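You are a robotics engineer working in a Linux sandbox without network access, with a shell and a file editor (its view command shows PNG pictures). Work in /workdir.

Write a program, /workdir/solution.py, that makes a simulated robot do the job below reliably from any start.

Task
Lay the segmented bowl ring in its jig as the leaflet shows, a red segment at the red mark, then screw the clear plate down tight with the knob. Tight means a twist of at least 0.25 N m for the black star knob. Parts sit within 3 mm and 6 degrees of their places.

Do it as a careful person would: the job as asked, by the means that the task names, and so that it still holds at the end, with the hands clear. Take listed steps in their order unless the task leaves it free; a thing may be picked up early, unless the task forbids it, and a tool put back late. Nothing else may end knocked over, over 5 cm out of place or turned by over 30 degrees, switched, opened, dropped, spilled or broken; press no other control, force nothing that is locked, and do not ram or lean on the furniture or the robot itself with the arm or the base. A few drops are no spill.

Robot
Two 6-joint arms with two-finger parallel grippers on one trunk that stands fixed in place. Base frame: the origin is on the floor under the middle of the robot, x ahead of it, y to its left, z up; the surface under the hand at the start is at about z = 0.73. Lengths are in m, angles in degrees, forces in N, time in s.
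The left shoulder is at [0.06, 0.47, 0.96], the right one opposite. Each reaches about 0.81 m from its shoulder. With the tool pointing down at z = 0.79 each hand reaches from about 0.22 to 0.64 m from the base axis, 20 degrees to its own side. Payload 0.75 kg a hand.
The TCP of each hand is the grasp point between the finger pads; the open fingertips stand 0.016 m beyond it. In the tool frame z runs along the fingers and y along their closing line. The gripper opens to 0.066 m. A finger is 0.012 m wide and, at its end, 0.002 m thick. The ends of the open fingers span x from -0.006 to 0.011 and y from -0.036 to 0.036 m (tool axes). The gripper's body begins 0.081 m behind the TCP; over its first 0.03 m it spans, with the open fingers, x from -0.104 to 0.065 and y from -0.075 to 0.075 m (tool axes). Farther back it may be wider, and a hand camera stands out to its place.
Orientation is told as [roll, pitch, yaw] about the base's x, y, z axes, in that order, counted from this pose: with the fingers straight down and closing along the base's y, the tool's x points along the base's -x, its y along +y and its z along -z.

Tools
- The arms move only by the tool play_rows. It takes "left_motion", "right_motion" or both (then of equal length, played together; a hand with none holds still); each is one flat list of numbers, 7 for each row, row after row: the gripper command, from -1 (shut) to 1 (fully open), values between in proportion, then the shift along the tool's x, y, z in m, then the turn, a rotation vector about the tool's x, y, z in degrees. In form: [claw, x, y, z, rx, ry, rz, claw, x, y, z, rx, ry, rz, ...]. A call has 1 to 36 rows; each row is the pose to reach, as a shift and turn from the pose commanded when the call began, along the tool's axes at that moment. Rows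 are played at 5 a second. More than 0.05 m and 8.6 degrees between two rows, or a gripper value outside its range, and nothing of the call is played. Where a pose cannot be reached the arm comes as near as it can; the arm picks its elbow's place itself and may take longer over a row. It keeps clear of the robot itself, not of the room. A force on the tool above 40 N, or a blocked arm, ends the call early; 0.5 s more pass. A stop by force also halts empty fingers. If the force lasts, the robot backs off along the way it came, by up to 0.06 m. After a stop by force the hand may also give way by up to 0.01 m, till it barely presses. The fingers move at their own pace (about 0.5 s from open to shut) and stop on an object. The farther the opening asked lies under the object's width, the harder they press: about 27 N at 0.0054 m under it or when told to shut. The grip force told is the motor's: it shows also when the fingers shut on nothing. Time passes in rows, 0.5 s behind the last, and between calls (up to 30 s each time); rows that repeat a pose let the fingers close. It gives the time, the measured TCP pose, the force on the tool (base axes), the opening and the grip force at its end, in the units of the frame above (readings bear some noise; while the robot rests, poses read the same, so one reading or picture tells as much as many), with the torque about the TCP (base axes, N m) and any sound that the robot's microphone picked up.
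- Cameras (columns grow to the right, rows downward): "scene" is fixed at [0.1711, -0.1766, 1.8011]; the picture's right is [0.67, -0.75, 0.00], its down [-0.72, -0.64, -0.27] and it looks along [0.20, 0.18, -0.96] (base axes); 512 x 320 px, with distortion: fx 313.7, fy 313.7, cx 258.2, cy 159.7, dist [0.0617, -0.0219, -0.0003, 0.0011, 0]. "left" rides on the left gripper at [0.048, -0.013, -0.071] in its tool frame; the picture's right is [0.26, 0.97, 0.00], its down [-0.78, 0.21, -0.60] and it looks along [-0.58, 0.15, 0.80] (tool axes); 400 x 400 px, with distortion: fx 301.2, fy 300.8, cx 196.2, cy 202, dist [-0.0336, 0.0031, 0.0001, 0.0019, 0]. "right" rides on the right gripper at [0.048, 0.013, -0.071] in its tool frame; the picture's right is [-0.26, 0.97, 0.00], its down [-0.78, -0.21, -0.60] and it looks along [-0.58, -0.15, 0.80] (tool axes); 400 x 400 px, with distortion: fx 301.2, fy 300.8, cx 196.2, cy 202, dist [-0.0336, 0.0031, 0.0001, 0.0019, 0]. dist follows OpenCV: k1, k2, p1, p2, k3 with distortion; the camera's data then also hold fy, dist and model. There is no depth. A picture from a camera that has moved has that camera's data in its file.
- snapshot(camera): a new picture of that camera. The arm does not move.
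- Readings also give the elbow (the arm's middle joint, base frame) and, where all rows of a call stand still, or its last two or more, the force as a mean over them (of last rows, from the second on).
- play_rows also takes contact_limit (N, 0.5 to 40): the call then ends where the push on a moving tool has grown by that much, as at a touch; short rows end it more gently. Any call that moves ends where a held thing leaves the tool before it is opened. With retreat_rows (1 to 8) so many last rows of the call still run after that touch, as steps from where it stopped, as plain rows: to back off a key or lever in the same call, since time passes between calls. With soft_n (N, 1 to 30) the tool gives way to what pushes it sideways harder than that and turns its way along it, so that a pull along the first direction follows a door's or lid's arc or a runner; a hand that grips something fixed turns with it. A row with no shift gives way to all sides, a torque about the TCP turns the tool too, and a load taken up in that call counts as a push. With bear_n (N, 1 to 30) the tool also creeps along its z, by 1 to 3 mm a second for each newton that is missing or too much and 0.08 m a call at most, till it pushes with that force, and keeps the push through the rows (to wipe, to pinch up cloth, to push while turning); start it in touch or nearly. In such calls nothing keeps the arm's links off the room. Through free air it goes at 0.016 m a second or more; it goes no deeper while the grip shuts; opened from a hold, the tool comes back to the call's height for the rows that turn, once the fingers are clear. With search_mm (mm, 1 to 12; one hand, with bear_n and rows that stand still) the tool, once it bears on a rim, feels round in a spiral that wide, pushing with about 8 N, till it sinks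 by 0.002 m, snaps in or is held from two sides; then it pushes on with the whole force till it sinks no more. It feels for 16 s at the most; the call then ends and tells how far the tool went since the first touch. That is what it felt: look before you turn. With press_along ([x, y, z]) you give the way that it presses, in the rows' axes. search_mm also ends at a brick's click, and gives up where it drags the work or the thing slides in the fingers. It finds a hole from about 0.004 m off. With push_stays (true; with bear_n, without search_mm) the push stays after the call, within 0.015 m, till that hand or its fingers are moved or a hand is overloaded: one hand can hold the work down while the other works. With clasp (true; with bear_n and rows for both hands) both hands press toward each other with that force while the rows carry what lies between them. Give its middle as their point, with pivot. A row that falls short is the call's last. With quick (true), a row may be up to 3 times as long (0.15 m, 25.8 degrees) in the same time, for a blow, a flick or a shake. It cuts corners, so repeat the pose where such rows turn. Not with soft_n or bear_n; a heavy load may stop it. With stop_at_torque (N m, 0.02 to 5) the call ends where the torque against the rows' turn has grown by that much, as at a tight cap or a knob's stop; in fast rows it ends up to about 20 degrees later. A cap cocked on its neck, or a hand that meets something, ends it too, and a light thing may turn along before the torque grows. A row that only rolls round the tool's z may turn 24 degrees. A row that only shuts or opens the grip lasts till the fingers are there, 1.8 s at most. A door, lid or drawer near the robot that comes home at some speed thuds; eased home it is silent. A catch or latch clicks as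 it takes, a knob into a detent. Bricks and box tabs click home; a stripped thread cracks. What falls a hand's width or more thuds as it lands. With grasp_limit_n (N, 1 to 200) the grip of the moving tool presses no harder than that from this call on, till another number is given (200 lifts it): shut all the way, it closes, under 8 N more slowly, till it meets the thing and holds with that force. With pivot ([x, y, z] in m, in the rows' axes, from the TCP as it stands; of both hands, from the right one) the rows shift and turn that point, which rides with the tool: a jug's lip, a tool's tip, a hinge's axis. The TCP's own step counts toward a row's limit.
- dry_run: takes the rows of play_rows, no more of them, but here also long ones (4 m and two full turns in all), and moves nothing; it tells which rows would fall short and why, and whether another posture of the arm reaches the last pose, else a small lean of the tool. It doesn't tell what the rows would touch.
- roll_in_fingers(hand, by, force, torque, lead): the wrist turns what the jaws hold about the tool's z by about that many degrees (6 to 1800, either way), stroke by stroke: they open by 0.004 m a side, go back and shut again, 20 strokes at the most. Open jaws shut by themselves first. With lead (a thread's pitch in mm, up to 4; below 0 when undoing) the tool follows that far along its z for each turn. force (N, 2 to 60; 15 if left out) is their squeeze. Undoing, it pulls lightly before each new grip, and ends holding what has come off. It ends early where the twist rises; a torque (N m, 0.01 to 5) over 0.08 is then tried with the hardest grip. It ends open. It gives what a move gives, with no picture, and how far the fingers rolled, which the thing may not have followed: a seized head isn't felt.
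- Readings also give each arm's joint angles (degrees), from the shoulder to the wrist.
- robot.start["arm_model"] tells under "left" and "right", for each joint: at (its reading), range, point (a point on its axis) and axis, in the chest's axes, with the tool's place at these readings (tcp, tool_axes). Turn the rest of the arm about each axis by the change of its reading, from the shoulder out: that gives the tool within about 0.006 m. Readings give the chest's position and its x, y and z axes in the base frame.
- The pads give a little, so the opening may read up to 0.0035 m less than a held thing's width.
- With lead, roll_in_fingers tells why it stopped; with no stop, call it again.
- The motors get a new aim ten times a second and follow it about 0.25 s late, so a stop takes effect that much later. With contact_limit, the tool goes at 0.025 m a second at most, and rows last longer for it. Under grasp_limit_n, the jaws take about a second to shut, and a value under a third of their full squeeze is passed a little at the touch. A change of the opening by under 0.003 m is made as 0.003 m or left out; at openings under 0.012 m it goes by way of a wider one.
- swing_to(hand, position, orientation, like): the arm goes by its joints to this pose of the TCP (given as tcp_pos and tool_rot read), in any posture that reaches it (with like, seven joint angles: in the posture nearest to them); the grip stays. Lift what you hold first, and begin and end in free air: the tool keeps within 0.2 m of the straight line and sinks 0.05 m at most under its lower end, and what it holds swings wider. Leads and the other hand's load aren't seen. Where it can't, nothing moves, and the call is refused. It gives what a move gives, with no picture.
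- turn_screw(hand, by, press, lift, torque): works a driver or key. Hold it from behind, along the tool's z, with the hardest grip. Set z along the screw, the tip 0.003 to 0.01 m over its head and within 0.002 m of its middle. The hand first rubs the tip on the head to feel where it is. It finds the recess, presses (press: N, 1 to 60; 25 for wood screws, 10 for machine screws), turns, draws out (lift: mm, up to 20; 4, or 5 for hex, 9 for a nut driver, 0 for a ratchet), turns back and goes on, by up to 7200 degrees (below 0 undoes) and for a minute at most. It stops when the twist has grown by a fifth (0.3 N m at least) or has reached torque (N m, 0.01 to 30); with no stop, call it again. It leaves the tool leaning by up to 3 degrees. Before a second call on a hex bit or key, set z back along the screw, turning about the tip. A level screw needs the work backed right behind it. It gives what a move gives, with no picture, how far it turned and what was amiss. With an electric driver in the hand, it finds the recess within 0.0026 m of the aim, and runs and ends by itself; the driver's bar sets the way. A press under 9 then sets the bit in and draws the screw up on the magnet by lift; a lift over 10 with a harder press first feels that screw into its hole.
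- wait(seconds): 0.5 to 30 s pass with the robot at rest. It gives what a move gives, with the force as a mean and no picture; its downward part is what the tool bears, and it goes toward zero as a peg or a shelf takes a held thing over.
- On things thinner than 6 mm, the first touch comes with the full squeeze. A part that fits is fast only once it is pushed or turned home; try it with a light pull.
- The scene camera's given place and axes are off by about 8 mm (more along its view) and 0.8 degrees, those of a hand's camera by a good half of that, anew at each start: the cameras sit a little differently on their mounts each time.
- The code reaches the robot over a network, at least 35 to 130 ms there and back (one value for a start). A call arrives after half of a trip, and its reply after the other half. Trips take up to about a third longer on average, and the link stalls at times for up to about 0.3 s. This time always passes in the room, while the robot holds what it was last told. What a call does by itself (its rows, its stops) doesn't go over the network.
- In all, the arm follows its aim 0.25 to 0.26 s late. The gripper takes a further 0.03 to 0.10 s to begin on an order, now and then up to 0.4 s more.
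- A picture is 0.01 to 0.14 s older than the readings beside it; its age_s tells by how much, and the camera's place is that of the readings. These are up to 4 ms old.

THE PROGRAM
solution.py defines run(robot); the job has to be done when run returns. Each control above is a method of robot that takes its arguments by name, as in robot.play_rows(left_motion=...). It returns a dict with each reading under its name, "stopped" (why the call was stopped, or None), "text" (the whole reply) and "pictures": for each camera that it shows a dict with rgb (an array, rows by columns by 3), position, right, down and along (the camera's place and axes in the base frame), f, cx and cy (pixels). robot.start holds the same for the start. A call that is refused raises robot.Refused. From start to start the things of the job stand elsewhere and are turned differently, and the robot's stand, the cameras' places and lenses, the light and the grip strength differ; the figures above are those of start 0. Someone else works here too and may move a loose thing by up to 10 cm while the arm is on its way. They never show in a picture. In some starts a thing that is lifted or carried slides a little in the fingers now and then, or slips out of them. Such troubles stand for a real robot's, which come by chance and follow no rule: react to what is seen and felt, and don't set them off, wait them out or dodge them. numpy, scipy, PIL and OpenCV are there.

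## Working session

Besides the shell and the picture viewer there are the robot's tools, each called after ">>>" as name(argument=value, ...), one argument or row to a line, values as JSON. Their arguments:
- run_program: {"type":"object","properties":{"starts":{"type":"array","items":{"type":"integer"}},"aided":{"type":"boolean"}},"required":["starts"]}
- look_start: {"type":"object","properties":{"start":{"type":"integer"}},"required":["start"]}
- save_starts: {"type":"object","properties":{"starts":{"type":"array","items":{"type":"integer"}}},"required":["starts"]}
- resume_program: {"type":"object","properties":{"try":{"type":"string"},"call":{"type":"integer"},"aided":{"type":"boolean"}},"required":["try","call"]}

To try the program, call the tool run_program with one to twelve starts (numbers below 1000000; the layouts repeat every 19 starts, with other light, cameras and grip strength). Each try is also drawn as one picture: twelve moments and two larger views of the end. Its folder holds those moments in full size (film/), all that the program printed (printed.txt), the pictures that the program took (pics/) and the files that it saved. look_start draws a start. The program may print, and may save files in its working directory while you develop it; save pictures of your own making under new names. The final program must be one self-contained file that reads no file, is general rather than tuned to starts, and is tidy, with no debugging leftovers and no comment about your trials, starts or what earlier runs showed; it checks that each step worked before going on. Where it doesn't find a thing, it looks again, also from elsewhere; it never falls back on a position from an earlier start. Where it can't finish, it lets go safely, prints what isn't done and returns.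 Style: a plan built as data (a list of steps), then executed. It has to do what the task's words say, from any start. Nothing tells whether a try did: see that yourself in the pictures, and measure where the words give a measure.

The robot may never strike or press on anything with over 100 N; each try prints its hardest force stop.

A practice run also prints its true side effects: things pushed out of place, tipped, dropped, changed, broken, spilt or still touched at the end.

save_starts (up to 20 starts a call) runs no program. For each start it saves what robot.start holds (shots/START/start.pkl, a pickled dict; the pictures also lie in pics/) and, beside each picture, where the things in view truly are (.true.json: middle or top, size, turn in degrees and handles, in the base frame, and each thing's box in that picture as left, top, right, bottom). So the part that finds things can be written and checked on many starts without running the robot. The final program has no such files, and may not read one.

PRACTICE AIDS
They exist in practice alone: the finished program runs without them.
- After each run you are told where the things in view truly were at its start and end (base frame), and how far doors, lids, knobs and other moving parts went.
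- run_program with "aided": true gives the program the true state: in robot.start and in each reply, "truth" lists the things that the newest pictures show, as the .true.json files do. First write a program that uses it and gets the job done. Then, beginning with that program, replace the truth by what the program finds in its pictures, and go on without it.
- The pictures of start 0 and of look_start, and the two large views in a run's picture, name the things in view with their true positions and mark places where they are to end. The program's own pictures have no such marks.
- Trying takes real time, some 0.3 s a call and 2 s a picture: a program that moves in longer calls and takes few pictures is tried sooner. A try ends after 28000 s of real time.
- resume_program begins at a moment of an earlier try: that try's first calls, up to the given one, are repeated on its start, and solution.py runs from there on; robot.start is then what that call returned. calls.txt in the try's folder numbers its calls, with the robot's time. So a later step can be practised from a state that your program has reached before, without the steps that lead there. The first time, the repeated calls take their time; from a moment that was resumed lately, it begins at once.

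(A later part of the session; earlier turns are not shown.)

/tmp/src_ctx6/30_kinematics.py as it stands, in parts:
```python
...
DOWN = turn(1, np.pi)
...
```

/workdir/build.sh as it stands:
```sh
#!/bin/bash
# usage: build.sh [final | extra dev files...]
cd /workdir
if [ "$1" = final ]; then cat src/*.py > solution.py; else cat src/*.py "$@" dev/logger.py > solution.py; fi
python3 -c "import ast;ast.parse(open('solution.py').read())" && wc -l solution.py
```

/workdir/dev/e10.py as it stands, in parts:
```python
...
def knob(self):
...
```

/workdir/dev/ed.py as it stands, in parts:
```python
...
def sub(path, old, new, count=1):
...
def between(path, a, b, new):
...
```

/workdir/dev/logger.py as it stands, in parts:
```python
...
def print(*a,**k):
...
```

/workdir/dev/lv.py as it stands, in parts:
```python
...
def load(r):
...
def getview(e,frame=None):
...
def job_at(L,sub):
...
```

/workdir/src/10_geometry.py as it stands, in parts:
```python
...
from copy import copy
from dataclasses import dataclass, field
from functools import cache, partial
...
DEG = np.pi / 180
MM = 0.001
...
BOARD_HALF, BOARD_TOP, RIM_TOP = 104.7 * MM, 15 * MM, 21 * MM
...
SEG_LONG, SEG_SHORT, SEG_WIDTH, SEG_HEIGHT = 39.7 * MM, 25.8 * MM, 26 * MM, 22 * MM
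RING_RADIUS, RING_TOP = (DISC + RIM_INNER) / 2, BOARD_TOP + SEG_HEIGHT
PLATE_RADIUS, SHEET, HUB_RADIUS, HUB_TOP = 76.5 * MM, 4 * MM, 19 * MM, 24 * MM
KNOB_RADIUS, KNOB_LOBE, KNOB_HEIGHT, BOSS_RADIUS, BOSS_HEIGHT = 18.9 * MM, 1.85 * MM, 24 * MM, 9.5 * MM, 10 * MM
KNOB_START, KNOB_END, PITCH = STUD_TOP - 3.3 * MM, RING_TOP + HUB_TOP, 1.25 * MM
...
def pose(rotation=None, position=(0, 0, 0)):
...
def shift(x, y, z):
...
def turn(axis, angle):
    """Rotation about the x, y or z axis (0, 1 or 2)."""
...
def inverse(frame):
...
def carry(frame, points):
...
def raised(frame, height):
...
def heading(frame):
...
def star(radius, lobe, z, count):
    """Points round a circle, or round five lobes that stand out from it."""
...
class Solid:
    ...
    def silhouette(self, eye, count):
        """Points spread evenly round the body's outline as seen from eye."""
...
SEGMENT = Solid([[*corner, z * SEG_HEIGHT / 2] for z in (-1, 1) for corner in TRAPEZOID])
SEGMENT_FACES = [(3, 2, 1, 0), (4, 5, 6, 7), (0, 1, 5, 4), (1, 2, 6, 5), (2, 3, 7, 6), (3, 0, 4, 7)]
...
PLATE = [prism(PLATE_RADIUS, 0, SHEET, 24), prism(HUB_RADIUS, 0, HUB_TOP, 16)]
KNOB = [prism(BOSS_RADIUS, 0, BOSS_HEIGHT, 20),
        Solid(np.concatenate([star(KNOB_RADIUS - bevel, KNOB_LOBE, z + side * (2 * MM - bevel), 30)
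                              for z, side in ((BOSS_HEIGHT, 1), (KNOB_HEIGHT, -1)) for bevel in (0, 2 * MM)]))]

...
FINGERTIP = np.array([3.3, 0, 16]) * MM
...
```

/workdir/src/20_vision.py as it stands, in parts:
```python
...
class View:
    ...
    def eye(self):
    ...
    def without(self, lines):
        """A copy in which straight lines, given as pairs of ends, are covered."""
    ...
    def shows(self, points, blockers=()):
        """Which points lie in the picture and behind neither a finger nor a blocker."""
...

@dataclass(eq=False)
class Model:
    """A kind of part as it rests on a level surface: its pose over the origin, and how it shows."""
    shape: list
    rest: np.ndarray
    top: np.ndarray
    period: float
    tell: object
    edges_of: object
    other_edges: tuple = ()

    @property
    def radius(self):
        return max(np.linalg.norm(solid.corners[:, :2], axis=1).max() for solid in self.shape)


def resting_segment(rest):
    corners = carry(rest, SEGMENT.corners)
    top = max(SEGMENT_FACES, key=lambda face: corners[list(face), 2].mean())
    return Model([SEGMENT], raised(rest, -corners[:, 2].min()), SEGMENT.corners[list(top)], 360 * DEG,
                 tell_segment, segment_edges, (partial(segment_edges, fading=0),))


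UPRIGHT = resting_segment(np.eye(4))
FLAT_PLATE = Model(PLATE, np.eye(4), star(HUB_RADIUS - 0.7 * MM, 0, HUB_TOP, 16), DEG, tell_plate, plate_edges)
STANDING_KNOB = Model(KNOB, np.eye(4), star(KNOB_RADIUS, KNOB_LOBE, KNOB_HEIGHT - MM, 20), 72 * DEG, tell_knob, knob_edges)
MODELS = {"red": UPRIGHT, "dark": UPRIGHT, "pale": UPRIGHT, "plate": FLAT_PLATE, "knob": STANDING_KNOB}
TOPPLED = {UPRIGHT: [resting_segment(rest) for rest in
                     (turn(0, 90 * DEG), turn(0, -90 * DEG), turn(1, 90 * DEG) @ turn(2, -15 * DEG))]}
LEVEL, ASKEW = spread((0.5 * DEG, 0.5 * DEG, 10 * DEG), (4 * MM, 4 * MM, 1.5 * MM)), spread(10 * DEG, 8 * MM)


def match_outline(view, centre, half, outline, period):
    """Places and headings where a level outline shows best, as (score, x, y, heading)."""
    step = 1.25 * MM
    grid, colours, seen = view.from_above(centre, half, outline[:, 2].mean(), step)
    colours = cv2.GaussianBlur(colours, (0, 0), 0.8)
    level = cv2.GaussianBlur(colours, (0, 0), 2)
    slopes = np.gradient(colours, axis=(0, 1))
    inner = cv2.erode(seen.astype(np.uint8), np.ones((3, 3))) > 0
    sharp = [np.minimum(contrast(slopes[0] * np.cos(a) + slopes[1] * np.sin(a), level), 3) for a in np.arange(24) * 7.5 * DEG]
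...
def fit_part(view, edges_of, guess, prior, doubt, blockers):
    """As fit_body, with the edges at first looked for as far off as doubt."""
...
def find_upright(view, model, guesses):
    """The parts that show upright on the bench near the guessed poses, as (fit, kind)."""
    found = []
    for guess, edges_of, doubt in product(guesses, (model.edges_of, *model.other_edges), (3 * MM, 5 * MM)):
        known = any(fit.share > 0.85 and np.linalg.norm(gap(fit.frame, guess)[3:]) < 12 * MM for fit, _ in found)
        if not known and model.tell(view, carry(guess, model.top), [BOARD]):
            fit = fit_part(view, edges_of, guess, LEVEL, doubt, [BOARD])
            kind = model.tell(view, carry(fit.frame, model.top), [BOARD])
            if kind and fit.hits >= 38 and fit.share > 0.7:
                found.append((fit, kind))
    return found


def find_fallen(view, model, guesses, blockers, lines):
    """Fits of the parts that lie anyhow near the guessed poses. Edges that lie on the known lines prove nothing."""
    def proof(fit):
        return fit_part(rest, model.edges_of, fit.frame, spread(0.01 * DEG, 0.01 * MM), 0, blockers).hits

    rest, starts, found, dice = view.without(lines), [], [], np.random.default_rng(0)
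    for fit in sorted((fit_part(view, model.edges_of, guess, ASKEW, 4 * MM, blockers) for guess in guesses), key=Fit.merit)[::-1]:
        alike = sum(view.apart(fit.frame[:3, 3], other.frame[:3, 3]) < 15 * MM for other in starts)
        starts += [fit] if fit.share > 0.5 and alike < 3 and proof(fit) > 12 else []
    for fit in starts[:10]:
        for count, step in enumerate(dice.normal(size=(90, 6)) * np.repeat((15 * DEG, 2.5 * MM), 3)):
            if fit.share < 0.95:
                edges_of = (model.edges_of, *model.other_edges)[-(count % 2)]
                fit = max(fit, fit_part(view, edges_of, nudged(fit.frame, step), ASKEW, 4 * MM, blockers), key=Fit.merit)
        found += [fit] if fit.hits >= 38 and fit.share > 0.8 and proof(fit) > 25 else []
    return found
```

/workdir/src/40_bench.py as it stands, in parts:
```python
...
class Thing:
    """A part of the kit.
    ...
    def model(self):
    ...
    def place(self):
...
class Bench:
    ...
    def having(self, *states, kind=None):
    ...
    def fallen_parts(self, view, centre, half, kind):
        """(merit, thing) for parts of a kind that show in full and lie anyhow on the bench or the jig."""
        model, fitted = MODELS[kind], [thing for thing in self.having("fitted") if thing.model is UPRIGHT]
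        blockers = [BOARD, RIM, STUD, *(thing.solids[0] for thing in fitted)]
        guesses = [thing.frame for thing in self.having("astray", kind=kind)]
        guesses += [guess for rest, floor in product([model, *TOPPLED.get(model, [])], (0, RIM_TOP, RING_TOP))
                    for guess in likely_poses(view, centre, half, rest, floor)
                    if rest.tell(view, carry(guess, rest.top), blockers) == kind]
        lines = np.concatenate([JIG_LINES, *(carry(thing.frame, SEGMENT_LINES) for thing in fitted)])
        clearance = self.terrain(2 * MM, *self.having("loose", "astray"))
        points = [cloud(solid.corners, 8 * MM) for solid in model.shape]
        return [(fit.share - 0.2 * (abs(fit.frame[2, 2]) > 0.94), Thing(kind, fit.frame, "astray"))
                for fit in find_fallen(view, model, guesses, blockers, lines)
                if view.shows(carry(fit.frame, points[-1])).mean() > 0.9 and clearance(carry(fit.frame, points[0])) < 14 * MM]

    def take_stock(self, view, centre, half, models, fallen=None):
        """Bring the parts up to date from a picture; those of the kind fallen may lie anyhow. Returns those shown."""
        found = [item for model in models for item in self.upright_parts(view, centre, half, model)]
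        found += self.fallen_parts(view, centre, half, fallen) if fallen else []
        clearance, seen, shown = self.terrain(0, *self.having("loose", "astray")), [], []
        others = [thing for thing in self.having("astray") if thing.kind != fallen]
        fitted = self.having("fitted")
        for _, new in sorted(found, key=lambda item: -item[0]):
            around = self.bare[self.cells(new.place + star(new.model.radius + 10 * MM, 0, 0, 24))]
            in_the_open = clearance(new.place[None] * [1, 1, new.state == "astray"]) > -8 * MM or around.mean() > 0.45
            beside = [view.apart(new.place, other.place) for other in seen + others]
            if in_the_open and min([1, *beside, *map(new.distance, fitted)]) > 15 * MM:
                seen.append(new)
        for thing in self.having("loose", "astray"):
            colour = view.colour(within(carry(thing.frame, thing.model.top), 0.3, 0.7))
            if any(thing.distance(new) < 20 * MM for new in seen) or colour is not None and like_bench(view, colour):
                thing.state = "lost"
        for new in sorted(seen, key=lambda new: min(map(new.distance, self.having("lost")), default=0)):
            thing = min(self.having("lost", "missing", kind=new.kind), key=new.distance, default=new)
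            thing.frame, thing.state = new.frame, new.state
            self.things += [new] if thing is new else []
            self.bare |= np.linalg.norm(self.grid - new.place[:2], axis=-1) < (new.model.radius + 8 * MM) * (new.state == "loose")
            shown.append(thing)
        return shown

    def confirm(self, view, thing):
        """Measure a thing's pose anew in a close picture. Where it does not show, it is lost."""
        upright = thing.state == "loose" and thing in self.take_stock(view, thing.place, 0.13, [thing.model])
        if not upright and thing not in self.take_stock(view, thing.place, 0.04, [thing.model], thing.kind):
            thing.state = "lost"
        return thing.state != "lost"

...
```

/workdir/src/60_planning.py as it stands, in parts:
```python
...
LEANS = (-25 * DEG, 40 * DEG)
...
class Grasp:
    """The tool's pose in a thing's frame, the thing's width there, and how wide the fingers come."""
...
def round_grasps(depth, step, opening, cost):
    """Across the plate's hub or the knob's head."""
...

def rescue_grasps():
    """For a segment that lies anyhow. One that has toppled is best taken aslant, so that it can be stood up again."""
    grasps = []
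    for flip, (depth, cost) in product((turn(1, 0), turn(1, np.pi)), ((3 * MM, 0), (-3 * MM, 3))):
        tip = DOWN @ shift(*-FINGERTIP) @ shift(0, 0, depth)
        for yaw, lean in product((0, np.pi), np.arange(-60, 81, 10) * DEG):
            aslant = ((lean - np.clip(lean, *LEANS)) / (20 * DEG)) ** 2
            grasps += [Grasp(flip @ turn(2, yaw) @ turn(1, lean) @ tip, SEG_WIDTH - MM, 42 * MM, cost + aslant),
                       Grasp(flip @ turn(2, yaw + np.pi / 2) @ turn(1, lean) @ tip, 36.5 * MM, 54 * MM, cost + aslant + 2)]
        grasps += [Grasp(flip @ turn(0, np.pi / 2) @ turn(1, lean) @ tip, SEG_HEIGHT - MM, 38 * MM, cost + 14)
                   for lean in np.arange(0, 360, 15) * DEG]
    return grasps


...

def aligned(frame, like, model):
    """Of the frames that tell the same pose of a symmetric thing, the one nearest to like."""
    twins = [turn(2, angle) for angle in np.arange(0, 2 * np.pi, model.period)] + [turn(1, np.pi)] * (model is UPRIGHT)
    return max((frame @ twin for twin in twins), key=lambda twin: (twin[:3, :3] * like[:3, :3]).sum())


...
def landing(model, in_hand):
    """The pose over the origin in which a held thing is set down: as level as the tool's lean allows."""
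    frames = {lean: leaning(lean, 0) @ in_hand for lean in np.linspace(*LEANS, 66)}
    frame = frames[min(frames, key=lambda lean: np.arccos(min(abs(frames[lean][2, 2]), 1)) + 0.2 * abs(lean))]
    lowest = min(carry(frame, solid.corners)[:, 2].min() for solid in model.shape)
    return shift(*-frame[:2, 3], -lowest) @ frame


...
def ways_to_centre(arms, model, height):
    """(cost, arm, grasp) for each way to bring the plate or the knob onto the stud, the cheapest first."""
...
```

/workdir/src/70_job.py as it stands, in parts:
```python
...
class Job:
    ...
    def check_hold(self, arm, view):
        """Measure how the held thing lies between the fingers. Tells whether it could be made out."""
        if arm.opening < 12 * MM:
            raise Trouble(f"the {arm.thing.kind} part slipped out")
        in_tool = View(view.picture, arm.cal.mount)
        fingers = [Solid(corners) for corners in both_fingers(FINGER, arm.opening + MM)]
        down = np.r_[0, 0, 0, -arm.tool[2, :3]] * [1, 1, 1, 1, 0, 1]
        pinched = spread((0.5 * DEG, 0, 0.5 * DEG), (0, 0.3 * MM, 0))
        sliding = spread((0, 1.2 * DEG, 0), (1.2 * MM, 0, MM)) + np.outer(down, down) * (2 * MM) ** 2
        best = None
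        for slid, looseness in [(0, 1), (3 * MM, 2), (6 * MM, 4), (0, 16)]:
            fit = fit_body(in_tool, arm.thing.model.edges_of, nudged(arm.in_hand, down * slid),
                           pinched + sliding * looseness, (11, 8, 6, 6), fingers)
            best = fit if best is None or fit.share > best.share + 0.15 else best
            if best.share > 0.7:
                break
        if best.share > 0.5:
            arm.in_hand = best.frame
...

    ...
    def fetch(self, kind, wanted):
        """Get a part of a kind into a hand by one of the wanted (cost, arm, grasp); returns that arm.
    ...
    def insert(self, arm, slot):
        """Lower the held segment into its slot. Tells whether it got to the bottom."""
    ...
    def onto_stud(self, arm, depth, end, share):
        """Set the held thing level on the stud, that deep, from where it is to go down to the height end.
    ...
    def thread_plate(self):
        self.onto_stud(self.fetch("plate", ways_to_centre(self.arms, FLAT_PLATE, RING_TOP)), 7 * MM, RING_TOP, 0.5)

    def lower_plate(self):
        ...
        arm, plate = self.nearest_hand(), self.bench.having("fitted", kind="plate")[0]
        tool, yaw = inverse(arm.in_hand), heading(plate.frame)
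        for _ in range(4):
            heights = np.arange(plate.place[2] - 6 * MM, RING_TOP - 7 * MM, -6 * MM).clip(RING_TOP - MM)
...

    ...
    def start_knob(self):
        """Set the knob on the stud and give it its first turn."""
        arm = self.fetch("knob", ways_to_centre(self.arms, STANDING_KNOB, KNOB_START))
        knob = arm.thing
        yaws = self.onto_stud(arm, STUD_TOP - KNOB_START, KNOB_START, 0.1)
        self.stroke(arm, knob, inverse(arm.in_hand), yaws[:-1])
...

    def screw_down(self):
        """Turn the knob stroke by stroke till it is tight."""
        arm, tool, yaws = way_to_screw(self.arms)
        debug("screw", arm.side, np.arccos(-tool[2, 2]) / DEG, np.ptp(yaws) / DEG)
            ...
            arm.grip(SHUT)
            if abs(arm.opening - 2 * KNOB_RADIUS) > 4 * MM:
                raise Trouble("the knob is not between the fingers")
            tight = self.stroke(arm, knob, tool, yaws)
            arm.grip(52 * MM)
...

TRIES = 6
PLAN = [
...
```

```bash
cd /workdir && cat src/30_kinematics.py; cat dev/e18.py; cat dev/logger.py; cat dev/ed.py; cat dev/t44.py
```

```text
# ---------------------------------------------------------------- kinematics

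SHOULDERS = {"left": np.array([0.06, 0.47, 0.96]), "right": np.array([0.06, -0.47, 0.96])}
JOINT_SENSE = {"left": np.array([-1, 1, 1, -1, 1, -1]), "right": np.ones(6)}
UPPER_ARM, FOREARM, HAND = np.array([0.06, 0, 0.3]), 0.3, 0.2
JOINT_LOW = np.array([-170, -95, 24, -120, 14, -172]) * DEG
JOINT_HIGH = np.array([170, 68.5, 170, 120, 123, 172]) * DEG
SPARE = np.array([3, 1.2, 7, 20, 7, 2.5]) * DEG
DOWN = turn(1, np.pi)


def forward(side, q):
    """Tool pose in the base frame for six joint angles."""
    return (shift(*SHOULDERS[side]) @ turn(2, q[0]) @ turn(1, q[1]) @ shift(*UPPER_ARM) @ turn(1, q[2])
            @ shift(0, 0, FOREARM) @ turn(2, q[3]) @ turn(1, q[4]) @ turn(2, q[5]) @ shift(0, 0, HAND))


def backward(side, tool):
    """Joint angles, elbow up, for a tool pose in the base frame; stretched out where it is too far."""
    wrist = carry(tool, [0, 0, -HAND]) - SHOULDERS[side]
    upper, crank, span = np.linalg.norm(UPPER_ARM), np.arctan2(UPPER_ARM[0], UPPER_ARM[2]), np.linalg.norm(wrist)

    def corner(a, b, opposite):
        return np.arccos(np.clip((a * a + b * b - opposite * opposite) / (2 * a * b), -1, 1))

    swing = np.arctan2(wrist[1], wrist[0])
    shoulder = np.arctan2(np.hypot(*wrist[:2]), wrist[2]) - corner(upper, span, FOREARM) - crank
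    elbow = np.pi - corner(upper, FOREARM, span) + crank
    rest = (turn(2, swing) @ turn(1, shoulder + elbow)).T[:3, :3] @ tool[:3, :3]
    return np.array([swing, shoulder, elbow, np.arctan2(rest[1, 2], rest[0, 2]),
                     np.arccos(np.clip(rest[2, 2], -1, 1)), np.arctan2(rest[2, 1], -rest[2, 0])])


def within_limits(q, spare=0):
    return bool(((q >= JOINT_LOW - spare) & (q <= JOINT_HIGH + spare)).all())


def read_tool(side, reply):
    angles = Rotation.from_euler("xyz", reply[side + "_tool_rot"], degrees=True)
    return pose(angles.as_matrix(), reply[side + "_tcp_pos"]) @ DOWN


class Calibration:
    """Where an arm's tool and camera truly are in the jig's frame, given its joint readings.

    The unknowns are the jig's x, y, z and heading, the zero errors of joints 2 to 6 (that of
    joint 1 is part of the jig's pose) and the camera's error on its mount.
    """
    DOUBT = np.r_[0.05, 0.05, 5 * MM, 0.3, np.array([0.5, 0.5, 3.5, 2.5, 2.5]) * DEG, [0.5 * DEG] * 3, [5 * MM] * 3]
    SCATTER = spread(0.12 * DEG, 0.5 * MM)

    def __init__(self, side, mount, jig):
        self.side, self.told_mount = side, mount
        self.guess = np.r_[jig[:3, 3], heading(jig), np.zeros(11)]
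        self.sightings, self.fingers = [], []
        self.adopt(self.guess)

    def adopt(self, values):
        self.values = values
        self.jig = shift(*values[:3]) @ turn(2, values[3])
        self.zero = np.r_[0, values[4:9]]
        self.mount = nudged(self.told_mount, values[9:])

    def tool(self, q):
        return inverse(self.jig) @ forward(self.side, q + self.zero)

    def joints(self, tool):
        return backward(self.side, self.jig @ tool) - self.zero

    def add_sighting(self, q, fit, camera):
        """Take in a fit of the jig, made with the camera assumed at camera."""
        seen = inverse(fit.frame) @ camera
        lever = np.eye(6)
        lever[3:, :3] = np.cross(seen[:3, 3], np.eye(3))
        self.sightings.append((q, seen, self.whitener(lever @ fit.covariance @ lever.T + self.SCATTER)))

    def add_fingers(self, fit):
        """Take in a fit of the fingers, made in the tool's frame with the camera as told."""
        self.fingers.append((fit.frame, self.whitener(fit.covariance + spread(0.3 * DEG, 0.3 * MM))))

    @staticmethod
    def whitener(covariance):
        return np.linalg.inv(np.linalg.cholesky(covariance))

    def solve(self):
        def misses(values):
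            self.adopt(values)
            parts = [weight @ gap(seen, self.tool(q) @ self.mount) for q, seen, weight in self.sightings]
            parts += [weight @ gap(seen, self.told_mount @ inverse(self.mount)) for seen, weight in self.fingers]
            return np.concatenate(parts + [(values - self.guess) / self.DOUBT])

        result = least_squares(misses, self.values, loss="soft_l1", f_scale=2.0, x_scale=self.DOUBT, max_nfev=12)
        self.adopt(result.x)

# deliberate drops while carrying, in the real flow, to test the recovery
_rng=np.random.default_rng(SEED); _fol=Arm.follow; _left=dict(DROPS)
def _fdrop(s,path,*a,**k):
    w=_who(2,2)
    if s.thing and _left.get(s.thing.kind,0)>0 and ('travel<onto_stud' in w or 'travel<insert' in w):
        near=[i for i,q in enumerate(path) if RMIN<=np.linalg.norm((s.cal.tool(q)@s.in_hand)[:2,3])<RMAX]
        if near:
            _left[s.thing.kind]-=1; _fol(s,path[:_rng.choice(near)+1]); f=s.tool@s.in_hand
            print('DROP',s.thing.kind,f[:3,3]/MM,'tilt %.0f'%np.degrees(np.arccos(f[2,2])))
            s.grip(s.opening+.012); s.play([s.command]*4); s.rise(.035); s.grip(SHUT); raise Stopped('dropped')
    return _fol(s,path,*a,**k)
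Arm.follow=_fdrop
_search=Job.search
def _s(self,thing):
    n=_N[0]; _search(self,thing); print('  search',thing.kind,thing.state,thing.place/MM,thing.frame[2,:3],_N[0]-n)
    if thing.state=='missing': raise SystemExit
Job.search=_s
TRIES=14


# ================= DEV LOGGER =================
import pickle as _pk, sys as _sys, traceback as _tb, time as _time
LOG=[]; _N=[0]; _T=[0.]
def _who(k=2,n=4):
    f=_sys._getframe(k); o=[]
    while f and len(o)<n:
        if not f.f_code.co_name.startswith(('_','<')): o.append(f.f_code.co_name)
        f=f.f_back
    return '<'.join(o)
def note(kind,**k): LOG.append(dict(kind=kind,n=_N[0],t=_T[0],**k))
class _Proxy:
    def __init__(s,r): s._r=r; s.start=r.start; s.Refused=r.Refused
    def __getattr__(s,name):
        def _call(**k):
            r=getattr(s._r,name)(**k); _N[0]+=1; _T[0]=r.get('t',_T[0])
            d={a:b for a,b in r.items() if a not in('pictures','text','truth')}
            d['pictures']={c:{a:b for a,b in p.items() if a!='rgb'} for c,p in r.get('pictures',{}).items()}
            if name=='snapshot': d['truth']=r.get('truth')
            note('call',name=name,args=k,r=d,who=_who(2,6)); return r
        return _call
_look0=Arm.look
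def _look(s):
    v=_look0(s); v.n=_N[0]
    note('look',arm=s.side,who=_who(),frame=v.frame,tool=s.tool,q=s.q,opening=s.opening,hue=s.bench_hue,cal=s.cal.values.copy(),mount=s.cal.mount,pic=LOG[-1]['r']['pictures'][s.side],truth=LOG[-1]['r']['truth'],
         things=[(t.kind,t.frame.copy(),t.state) for t in s.bench.things],in_hand=s.in_hand if s.thing else None)
    return v
Arm.look=_look
_follow0=Arm.follow
def _follow(s,path,*a,**k):
    q0=s.q; r='exc'
    try: r=_follow0(s,path,*a,**k)
    finally: note('follow',arm=s.side,who=_who(),q0=q0,goal=path[-1],q=s.q,command=s.command,lag=s.lag.copy(),stop=r,miss=gap(s.tool@shift(*FINGERTIP),s.cal.tool(path[-1])@shift(*FINGERTIP)),tool=s.tool)
    return r
Arm.follow=_follow
_fit0=fit_body
def fit_body(view,edges_of,guess,prior,reaches,blockers=()):
    f=_fit0(view,edges_of,guess,prior,reaches,blockers); w=_who()
    if not w.startswith('find_') or f.share>0.5:
        note('fit',who=w,view=getattr(view,'n',0),vframe=view.frame,body=getattr(edges_of,'__qualname__','').split('.')[0],guess=guess,prior=prior,reaches=reaches,frame=f.frame,cov=f.covariance,hits=f.hits,share=f.share,pts=(lambda X:view.project(X[view.shows(X,blockers)]).astype(np.float32))(carry(f.frame,edges_of(carry(inverse(f.frame),view.eye))[0])))
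    return f
_print0=print
def print(*a,**k):
    note('print',text=' '.join(map(str,a))); _print0(f'[{_N[0]}]',*a,**k)
def debug(*a): note('print',text=' '.join(map(str,a)))
import io as _io, zlib as _zl
def _shared():
    d={k:v for k,v in globals().items() if isinstance(v,(type,Model)) and getattr(v,'__module__',None) in (Job.__module__,None) and not k.startswith('_')}
    return d
class _Pk(_pk.Pickler):
    def persistent_id(s,o):
        if isinstance(o,_Proxy): return 'robot'
        if isinstance(o,Grasp): return 'grasp'
        if isinstance(o,(type,Model)): return next((k for k,v in _shared().items() if v is o),None)
def _dump(job):
    b=_io.BytesIO(); grid=job.bench.grid; job.bench.grid=None
    try: _Pk(b,2).dump(job.__dict__)
    finally: job.bench.grid=grid
    return _zl.compress(b.getvalue())
def _restore(job,data,robot):
    class U(_pk.Unpickler):
        def persistent_load(s,k): return robot if k=='robot' else LAYING_GRASPS[0] if k=='grasp' else globals()[k]
    job.__dict__.update(U(_io.BytesIO(_zl.decompress(data))).load()); job.bench.grid=Bench().grid
_attempt0=Job.attempt
def _attempt(s,action,*a):
    try: note('step',name=action.__name__,args=a,state=_dump(s))
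    except Exception as e: _print0('no checkpoint',e)
    return _attempt0(s,action,*a)
Job.attempt=_attempt
if 'RESUME' in globals():
    def _init(s,robot):
        _restore(s,RESUME[0],robot)
        for a in s.arms:
            o=RESUME[3].get(a.side)
            if o:
                a.read(robot.start); a.in_step=True
                for k in ('command','lag'):
                    if k in o: setattr(a,k,np.array(o[k]))
                if 'jaws' in o: a.jaws=o['jaws']
                if 'cal' in o: a.cal.adopt(np.array(o['cal']))
    Job.__init__=_init
    PLAN=PLAN[next(i for i,p in enumerate(PLAN) if (p[1].__name__,tuple(p[2:]))==RESUME[1]):]; _N[0]=RESUME[2]
_run0=run
def run(robot):
    np.set_printoptions(suppress=True,linewidth=200,precision=2); t0=_time.process_time()
    try: _run0(_Proxy(robot))
    except SystemExit: pass
    except Exception: _print0(_tb.format_exc()[-1200:])
    finally:
        _print0('calls',_N[0],'t',_T[0],'cpu',round(_time.process_time()-t0))
        _pk.dump(dict(start={a:b for a,b in robot.start.items() if a!='pictures'},log=LOG),open('log.pkl','wb'))
import os
os.chdir('/workdir')
F={'geo':'src/10_geometry.py','vis':'src/20_vision.py','kin':'src/30_kinematics.py','bench':'src/40_bench.py','arm':'src/50_arm.py','plan':'src/60_planning.py','job':'src/70_job.py'}
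def sub(path, old, new, count=1):
    path=F.get(path,path); s=open(path).read(); assert s.count(old)>=1, (path, old[:60]); open(path,'w').write(s.replace(old,new,count))
def between(path, a, b, new):
    path=F.get(path,path); s=open(path).read(); i=s.index(a); j=s.index(b,i) if b else len(s); open(path,'w').write(s[:i]+new+s[j:])
import sys; sys.path.insert(0,'/workdir/dev')
import lv
from lv import *
L=load('041'); c=np.array([-178,-6,14])*MM; V=[getview(L['looks'][n]) for n in (572,613)]
def shape(rb,hb,bev):
    lv.KNOB[:]=[prism(rb*MM,0,hb*MM,20),Solid(np.concatenate([star(KNOB_RADIUS-b,KNOB_LOBE,z+s*(bev*MM-b),30) for z,s in((hb*MM,1),(KNOB_HEIGHT,-1)) for b in (0,bev*MM)]))]
best=[]
for v in V:
    R=[fit_part(v,knob_outline,shift(*c)@turn(2,a*DEG)@turn(1,-52*DEG)@shift(0,0,-.012),ASKEW,4*MM,[]) for a in range(0,360,15)]
    f=max(R,key=Fit.merit); best.append(f); print(f.hits,round(f.share,2),carry(f.frame,[0,0,.012])/MM,f.frame[:3,2]*10,f.frame[2,:2]*10)
for p in product((8,9,10,11),(9,10,11,12),(1.5,2.5)):
    shape(*p); F=[fit_part(v,knob_outline,f.frame,ASKEW,3*MM,[]) for v,f in zip(V,best)]; print(p,[round(float(f.share),2) for f in F],end=' | ')
shape(9.5,10,2); ims=[]
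for v,f in zip(V,best):
    s=500/(70*v.focal[0]*MM/np.linalg.norm(c-v.eye)); im=image(v,s); dots(im,v.project(carry(f.frame,knob_outline(carry(inverse(f.frame),v.eye))[0])),s,r=20)
    u=(v.project(c)*s).astype(int); ims.append(np.ascontiguousarray(cv2.copyMakeBorder(im,250,250,250,250,0)[u[1]:u[1]+500,u[0]:u[0]+500]))
sheet(ims,2,'a.png')
```

```bash
cd /workdir && cp -r src old/src_ctx8 && cat > /tmp/e1.py <<'EOF'
import sys; sys.path.insert(0,'/workdir/dev')
from ed import *
sub('geo','24 * MM, 9.5 * MM, 10 * MM','24 * MM, 9 * MM, 11 * MM')
sub('geo','z + side * (2 * MM - bevel), 30)','z + side * (2.5 * MM - bevel), 30)')
sub('geo','for bevel in (0, 2 * MM)]))]','for bevel in (0, 2.5 * MM)]))]')
between('vis','@dataclass(eq=False)\nclass Model:','LEVEL, ASKEW =','''@dataclass(eq=False)
class Model:
    """A kind of part as it rests on a level surface: its pose over the origin, and how it shows.

    edges holds the ways in which its edges may show when it is upright, the usual one first, and
    fallen_edges those for any other attitude.
    """
    shape: list
    rest: np.ndarray
    top: np.ndarray
    period: float
    tell: object
    edges: list
    fallen_edges: list

    @property
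    def radius(self):
        return max(np.linalg.norm(solid.corners[:, :2], axis=1).max() for solid in self.shape)


def grounded(shape, frame):
    """The frame, raised or lowered till the shape just touches the bench."""
    return raised(frame, -min(carry(frame, solid.corners)[:, 2].min() for solid in shape))


def resting_segment(rest):
    top = max(SEGMENT_FACES, key=lambda face: carry(rest, SEGMENT.corners[list(face)])[:, 2].mean())
    edges = [segment_edges, partial(segment_edges, fading=0)]
    return Model([SEGMENT], grounded([SEGMENT], rest), SEGMENT.corners[list(top)], 360 * DEG, tell_segment, edges, edges)


def tipped_knob(rest):
    return replace(STANDING_KNOB, rest=grounded(KNOB, rest), top=KNOB[1].silhouette(rest[2, :3], 20), period=360 * DEG)


UPRIGHT = resting_segment(np.eye(4))
FLAT_PLATE = Model(PLATE, np.eye(4), star(HUB_RADIUS - 0.7 * MM, 0, HUB_TOP, 16), DEG, tell_plate, [plate_edges], [plate_edges])
STANDING_KNOB = Model(KNOB, np.eye(4), star(KNOB_RADIUS, KNOB_LOBE, KNOB_HEIGHT - MM, 20), 72 * DEG, tell_knob,
                      [knob_edges], [knob_outline])
MODELS = {"red": UPRIGHT, "dark": UPRIGHT, "pale": UPRIGHT, "plate": FLAT_PLATE, "knob": STANDING_KNOB}
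TOPPLED = {UPRIGHT: [resting_segment(rest) for rest in
                     (turn(0, 90 * DEG), turn(0, -90 * DEG), turn(1, 90 * DEG) @ turn(2, -15 * DEG))],
           FLAT_PLATE: [], STANDING_KNOB: [tipped_knob(turn(1, -tilt * DEG)) for tilt in (52, 90)]}
''')
sub('geo','from dataclasses import dataclass, field','from dataclasses import dataclass, field, replace')
sub('vis','product(guesses, (model.edges_of, *model.other_edges), (3 * MM, 5 * MM))','product(guesses, model.edges, (3 * MM, 5 * MM))')
sub('vis','fit_part(rest, model.edges_of, fit.frame','fit_part(rest, usual, fit.frame')
sub('vis','''    rest, starts, found, dice = view.without(lines), [], [], np.random.default_rng(0)
    for fit in sorted((fit_part(view, model.edges_of, guess''','''    rest, usual, starts, found, dice = view.without(lines), model.fallen_edges[0], [], [], np.random.default_rng(0)
    for fit in sorted((fit_part(view, usual, guess''')
sub('vis','''        for count, step in enumerate(dice.normal(size=(90, 6)) * np.repeat((15 * DEG, 2.5 * MM), 3)):
            if fit.share < 0.95:
                edges_of = (model.edges_of, *model.other_edges)[-(count % 2)]
''','''        for edges_of, step in zip(cycle(model.fallen_edges), dice.normal(size=(90, 6)) * np.repeat((15 * DEG, 2.5 * MM), 3)):
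            if fit.share < 0.95:
''')
sub('bench','product([model, *TOPPLED.get(model, [])], (0, RIM_TOP, RING_TOP))','product([model, *TOPPLED[model]], (0, RIM_TOP, RING_TOP, KNOB_END))')
sub('bench','''            in_the_open = clearance(new.place[None] * [1, 1, new.state == "astray"]) > -8 * MM or around.mean() > 0.45
''','''            probe = carry(new.frame, new.model.top[0]) if new.state == "astray" else new.place * [1, 1, 0]
            in_the_open = clearance(probe[None]) > -8 * MM or around.mean() > 0.45
''')
sub('bench','''        """Measure a thing's pose anew in a close picture. Where it does not show, it is lost."""
''','''        """Measure a thing's pose anew in a close picture. Tells whether it is still there to be taken."""
''')
sub('bench','''            thing.state = "lost"
        return thing.state != "lost"
''','''            thing.state = "lost"
        low, high = STUD_SEATS.get(thing.kind, (1, 0))
        centred = np.linalg.norm(thing.place[:2]) < 5 * MM and thing.frame[2, 2] > np.cos(12 * DEG)
        if thing.state == "astray" and centred and low - 5 * MM < thing.place[2] < high + 5 * MM:
            thing.frame, thing.state = shift(0, 0, np.clip(thing.place[2], low, high)), "fitted"
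        return thing.state in ("loose", "astray")
''')
sub('geo','KIT = [','STUD_SEATS = {"plate": (RING_TOP, RING_TOP), "knob": (KNOB_END, KNOB_START)}\nKIT = [')
sub('job','arm.thing.model.edges_of,','arm.thing.model.edges[0],')
between('plan','def rescue_grasps():','def aligned(','''def piercing(depth):
    """The tool's pose, pointing down, with its fingertips that far past the origin."""
    return DOWN @ shift(*-FINGERTIP) @ shift(0, 0, depth)


def aslant_cost(lean):
    """A part that has toppled is best taken at a lean at which it can be stood up again."""
    return ((lean - np.clip(lean, *LEANS)) / (20 * DEG)) ** 2


def fallen_segment_grasps(depth, cost):
    grasps, tip = [], piercing(depth)
    for flip in (turn(1, 0), turn(1, np.pi)):
        for yaw, lean in product((0, np.pi), np.arange(-60, 81, 10) * DEG):
            grasps += [Grasp(flip @ turn(2, yaw + crosswise) @ turn(1, lean) @ tip, width, opening, cost + aslant_cost(lean) + extra)
                       for crosswise, width, opening, extra in [(0, SEG_WIDTH - MM, 42 * MM, 0), (np.pi / 2, 36.5 * MM, 54 * MM, 2)]]
        grasps += [Grasp(flip @ turn(0, np.pi / 2) @ turn(1, lean) @ tip, SEG_HEIGHT - MM, 38 * MM, cost + 14)
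                   for lean in np.arange(0, 360, 15) * DEG]
    return grasps


def fallen_knob_grasps(depth, cost):
    head = shift(0, 0, (BOSS_HEIGHT + KNOB_HEIGHT) / 2)
    return [Grasp(head @ turn(2, yaw) @ turn(1, lean) @ piercing(depth), 37.5 * MM, 54 * MM, cost + aslant_cost(lean))
            for yaw, lean in product(np.arange(0, 360, 18) * DEG, np.arange(-60, 81, 10) * DEG)]


RESCUE_GRASPS = {UPRIGHT: fallen_segment_grasps(3 * MM, 0) + fallen_segment_grasps(-3 * MM, 3),
                 FLAT_PLATE: round_grasps(12 * MM, 20, 62 * MM, 0),
                 STANDING_KNOB: fallen_knob_grasps(6 * MM, 0) + fallen_knob_grasps(MM, 3)}


''')
sub('plan','''    lowest = min(carry(frame, solid.corners)[:, 2].min() for solid in model.shape)
    return shift(*-frame[:2, 3], -lowest) @ frame
''','''    return grounded(model.shape, pose(frame[:3, :3]))
''')
sub('job','''        self.onto_stud(self.fetch("plate", ways_to_centre(self.arms, FLAT_PLATE, RING_TOP)), 7 * MM, RING_TOP, 0.5)
''','''        if not self.bench.having("fitted", kind="plate"):
            self.onto_stud(self.fetch("plate", ways_to_centre(self.arms, FLAT_PLATE, RING_TOP)), 7 * MM, RING_TOP, 0.5)
''')
sub('job','''        tool, yaw = inverse(arm.in_hand), heading(plate.frame)
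''','''        if plate.place[2] == RING_TOP:
            return
        tool, yaw = inverse(arm.in_hand), heading(plate.frame)
''')
sub('job','''        """Set the knob on the stud and give it its first turn."""
''','''        """Set the knob on the stud and give it its first turn."""
        if self.bench.having("fitted", kind="knob"):
            return
''')
sub('job','''        """Turn the knob stroke by stroke till it is tight."""
''','''        """Turn the knob stroke by stroke till it is tight; should it have come off, start it anew."""
        self.start_knob()
''')
sub('job','''            if abs(arm.opening - 2 * KNOB_RADIUS) > 4 * MM:
''','''            if abs(arm.opening - 2 * KNOB_RADIUS) > 4 * MM:
                knob.state = "lost" if arm.opening < 12 * MM else "fitted"
''')
sub('job','TRIES = 6','TRIES = 8')
EOF
python3 /tmp/e1.py && ./build.sh && grep -n "edges_of\b" src/*.py | grep "\.edges_of"; grep -ln "\.edges_of\|other_edges" dev/*.py; cat dev/t40.py; sed -n 1,60p dev/lv.py
```

```text
1907 solution.py
dev/ed2.py
dev/ed3.py
dev/t31.py
dev/t7.py
# stray finder evaluation on aided datasets: t40.py RUN.. [-v]
import sys; sys.path.insert(0,'/workdir/dev')
from lv import *
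import time
from multiprocessing import Pool
def one(job):
    r,n=job; L=LS[r]; e=L['looks'][n]; v=getview(e); J=inverse(truejig(L)); b=job_at(L,'lay').bench
    b.things=[Thing(k,f,s) for k,f,s in e['things']]
    T=[(t['name'].split()[0] if 'segment' in t['name'] else 'plate' if 'plate' in t['name'] else 'knob' if 'knob' in t['name'] else '',carry(J,t['centre']),t.get('tilt',0),t['yaw']) for t in e['truth']]
    strays=[t for t in T if t[0] and not any(o.kind==t[0] and np.linalg.norm(o.place[:2]-t[1][:2])<.008 for o in b.having('loose','fitted'))]
    drop=[x for x in L['log'] if x['kind']=='print' and 'DROP' in x['text'] and x['n']<=n][-1]['text'].split()[2]
    f=e['frame']; s=f[:3,:3]@unit(np.array([0,-.1,1])); d=(f[2,3]-.03)/-s[2]; p=f[:3,3]+s*d
    b.things+=[Thing(drop,np.eye(4),'lost') for _ in range(9)]; t0=time.time()
    got=[t for t in b.take_stock(v,p[:2],.75*d if d>.15 else .04,[MODELS[drop]],drop) if t.state=='astray' or any(np.linalg.norm(t.place[:2]-u[1][:2])<.012 for u in strays)]
    out=[]; M=MODELS[drop]; mid=lambda t:carry(t.frame,M.shape[-1].corners.mean(0))
    for k,c,tilt,yaw in strays:
        if k==drop and v.shows(c+star(.022,0,.008,12)).all() and abs(c-p)[:2].max()<(.7*d if d>.15 else .035):
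            m=[t for t in got if np.linalg.norm(mid(t)-c)<.02]
            out.append(('hit' if m else 'miss',r,n,d,k,c,tilt,(mid(m[0])-c,np.degrees(np.arccos(min(1,abs(m[0].frame[2,2])))),m[0].frame) if m else None))
    out+=[('false',r,n,d,t.kind,mid(t),0,(0,0,t.frame)) for t in got if not any(u[0]==t.kind and np.linalg.norm(mid(t)-u[1])<.02 for u in T)]
    return out,time.time()-t0
LS={r:load(r) for r in sys.argv[1:] if r[0]!='-'}
jobs=[(r,n) for r,L in LS.items() for n,e in L['looks'].items() if e['who'].startswith('look_at<lay')]
with Pool(2) as P: R=P.map(one,jobs)
O=[o for r,t in R for o in r]; pickle.dump(O,open('t40.pkl','wb')); print('pics',len(jobs),'s/pic %.1f'%np.mean([t for r,t in R]))
for near in (False,True):
    S=[o for o in O if (o[3]<.15)==near]; H=[o for o in S if o[0]=='hit']
    te=np.array([abs(o[7][1]-min(o[6],180-o[6])) for o in H]); pe=np.array([np.linalg.norm(o[7][0]) for o in H])/MM
    print('near' if near else 'far ','hit',len(H),'miss',sum(o[0]=='miss' for o in S),'false',sum(o[0]=='false' for o in S),'pos err',np.percentile(pe,[50,90,100]),'tilt err',np.percentile(te,[50,90,100]),'bad',int(((pe>6)|(te>10)).sum()))
if '-v' in sys.argv:
    for o in O:
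        if o[0]!='hit' or np.linalg.norm(o[7][0])>.006 or abs(o[7][1]-min(o[6],180-o[6]))>10: print(o[0],f'{o[1]}:{o[2]}:'+':'.join(map(str,(o[5]/MM).round().astype(int))),o[4],'d %.2f'%o[3],'tilt',o[6],*([o[7][0]/MM,round(o[7][1])] if o[0]=='hit' else []))
# log viewer: lv.py RUN [from to] [-p n,n,.. | -p who-substring] [-s scale]
import pickle,sys,glob,os
os.chdir('/workdir/dev')
exec(''.join(open(f).read() for f in sorted(glob.glob('../src/*.py'))))
from sheet import sheet,label
np.set_printoptions(suppress=True,linewidth=220,precision=1)
U=np.array([DEG]*3+[MM]*3)
def rundir(r): return sorted(glob.glob(f'../runs/{r}*'))[-1] if not r.startswith('s') else sorted(glob.glob(f'../runs/*_start{r[1:]}'))[-1]
def load(r):
    d=rundir(r); L=pickle.load(open(d+'/log.pkl','rb')); L['dir']=d
    files=sorted((f for f in glob.glob(d+'/pics/*.png') if not os.path.basename(f).startswith('000')),key=lambda f:int(os.path.basename(f).split('_')[0]))
    looks=[e for e in L['log'] if e['kind']=='look']
    for e,f in zip(looks,files[-len(looks):] if looks else []): e['file']=f
    L['looks']={e['n']:e for e in looks}; return L
def getview(e,frame=None):
    v=View(dict(e['pic'],rgb=cv2.imread(e['file'])[:,:,::-1]),e['frame'],e['hue']); v.cover_fingers(e['tool'],e['opening'],4); return v
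def image(v,sc=1.5): return cv2.resize(np.clip(255*(v.rgb/255)**0.7,0,255).astype(np.uint8),None,fx=sc,fy=sc,interpolation=cv2.INTER_CUBIC)
def dots(im,px,sc,col=(255,0,255),r=11):
    for u in px: cv2.circle(im,tuple(np.round(((u+.5)*sc-.5)*16).astype(int)),r,col,-1,cv2.LINE_AA,4)
    return im
def show(L,ns,sc=1.0,cols=4,out='a.png',marks=True):
    ims=[]
    for n in ns:
        e=L['looks'][n]; im=image(getview(e),sc)
        for f in L['log']:
            if marks and f['kind']=='fit' and f['n']==n: dots(im,f['pts'],sc,(255,0,255) if f['share']>0.66 else (0,255,255))
        ims.append(label(im,f"{n} {e['arm'][0]} {e['who'][:34]}"))
    sheet(ims,min(cols,len(ims)),out)
def line(e):
    k=e['kind']
    if k=='follow': return f"{e['arm'][0]} {e['who'][:38]:38} at {carry(e['tool'],FINGERTIP)/MM} miss {e['miss']/U} {e['stop'] or ''}"
    if k=='fit' and not e['who'].startswith('find_'): return f"  fit {e['body']} {e['who'][:25]} {e['hits']} {e['share']:.2f} d {gap(e['frame'],e['guess'])/U}"
    if k=='look': return f"{e['arm'][0]} LOOK {e['who']} open {e['opening']*1e3:.1f}"
    if k=='print': return 'PRINT '+e['text']
    if k=='call' and e['name'] not in('snapshot','play_rows'): return 'CALL '+e['name']+' '+str(e['r'].get('stopped'))
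if __name__=='__main__':
    a=sys.argv[1:]; L=load(a[0]); opt={a[i]:a[i+1] for i in range(len(a)-1) if a[i] in('-p','-s','-c','-g','-m')}
    nums=[int(x) for x in a[1:3] if x.isdigit()] if len(a)>2 and a[1].isdigit() else []
    lo,hi=nums if len(nums)==2 else (0,10**9)
    if '-p' in opt:
        p=opt['-p']; ns=[int(x) for x in p.split(',')] if p[0].isdigit() else [n for n,e in L['looks'].items() if (p=='all' or p in e['who']) and lo<=n<=hi]
        show(L,ns,float(opt.get('-s',1)),int(opt.get('-c',4)),marks='-m' not in opt); print(ns)
    else:
        for e in L['log']:
            t=line(e)
            if t and lo<=e['n']<=hi and opt.get('-g','') in t: print(e['n'],t)
JX=[465,415,465,515,465,415,515,515,465,465,415,515,415,515,515,515,465,465,515]; JY=[-50,-50,-100,0,-50,-50,-100,0,50,-150,-100,-50,-100,0,0,-150,-150,0,-100]
def truejig(L):
    st=int(L['dir'].split('start')[-1])%19; return shift(JX[st]*MM,JY[st]*MM,0.73)
def job_at(L,sub):
    import io,zlib
    e=[e for e in L['log'] if e['kind']=='step' and sub in f"{e['name']}{e['args']}"][0]
    class U(pickle.Unpickler):
        def persistent_load(s,k): return None if k=='robot' else LAYING_GRASPS[0] if k=='grasp' else globals()[k]
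    job=Job.__new__(Job); job.__dict__.update(U(io.BytesIO(zlib.decompress(e['state']))).load()); job.bench.grid=Bench().grid; return job
```

```bash
cd /workdir && cat > dev/t45.py <<'EOF'
# fallen search on given pictures: t45.py RUN kind x y n n n
import sys; sys.path.insert(0,'/workdir/dev')
from lv import *
import time
L=load(sys.argv[1]); kind=sys.argv[2]; c=np.array([float(sys.argv[3]),float(sys.argv[4]),0])*MM
for n in map(int,sys.argv[5:]):
    e=L['looks'][n]; v=getview(e); b=job_at(L,'').bench; b.things=[Thing(k,f,s) for k,f,s in e['things']]; t0=time.time()
    got=b.take_stock(v,c,.1,[MODELS[kind]],kind)
    print(n,'%.1fs'%(time.time()-t0),[(t.kind,t.state,t.place/MM,round(np.degrees(np.arccos(t.frame[2,2])))) for t in got])
EOF
ls -d runs/041*; python3 dev/t45.py 041 knob -178 -6 572 613; python3 dev/t45.py 041 knob 0 0 480 486 538; python3 dev/t40.py 038 039
```

```text
runs/041_start58
572 10.2s [('knob', 'astray', array([-168.4,   -2. ,    1.6]), 51)]
613 4.2s [('knob', 'astray', array([-170.8,   -2. ,    3.9]), 51)]
480 7.8s []
486 7.2s []
538 6.7s []
pics 60 s/pic 9.8
far  hit 59 miss 5 false 1 pos err [ 2.1  9.5 17.8] tilt err [ 1.2  7.  88.8] bad 10
near hit 4 miss 0 false 0 pos err [1.1 3.7 4.6] tilt err [ 1.4  7.9 10.3] bad 1
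```

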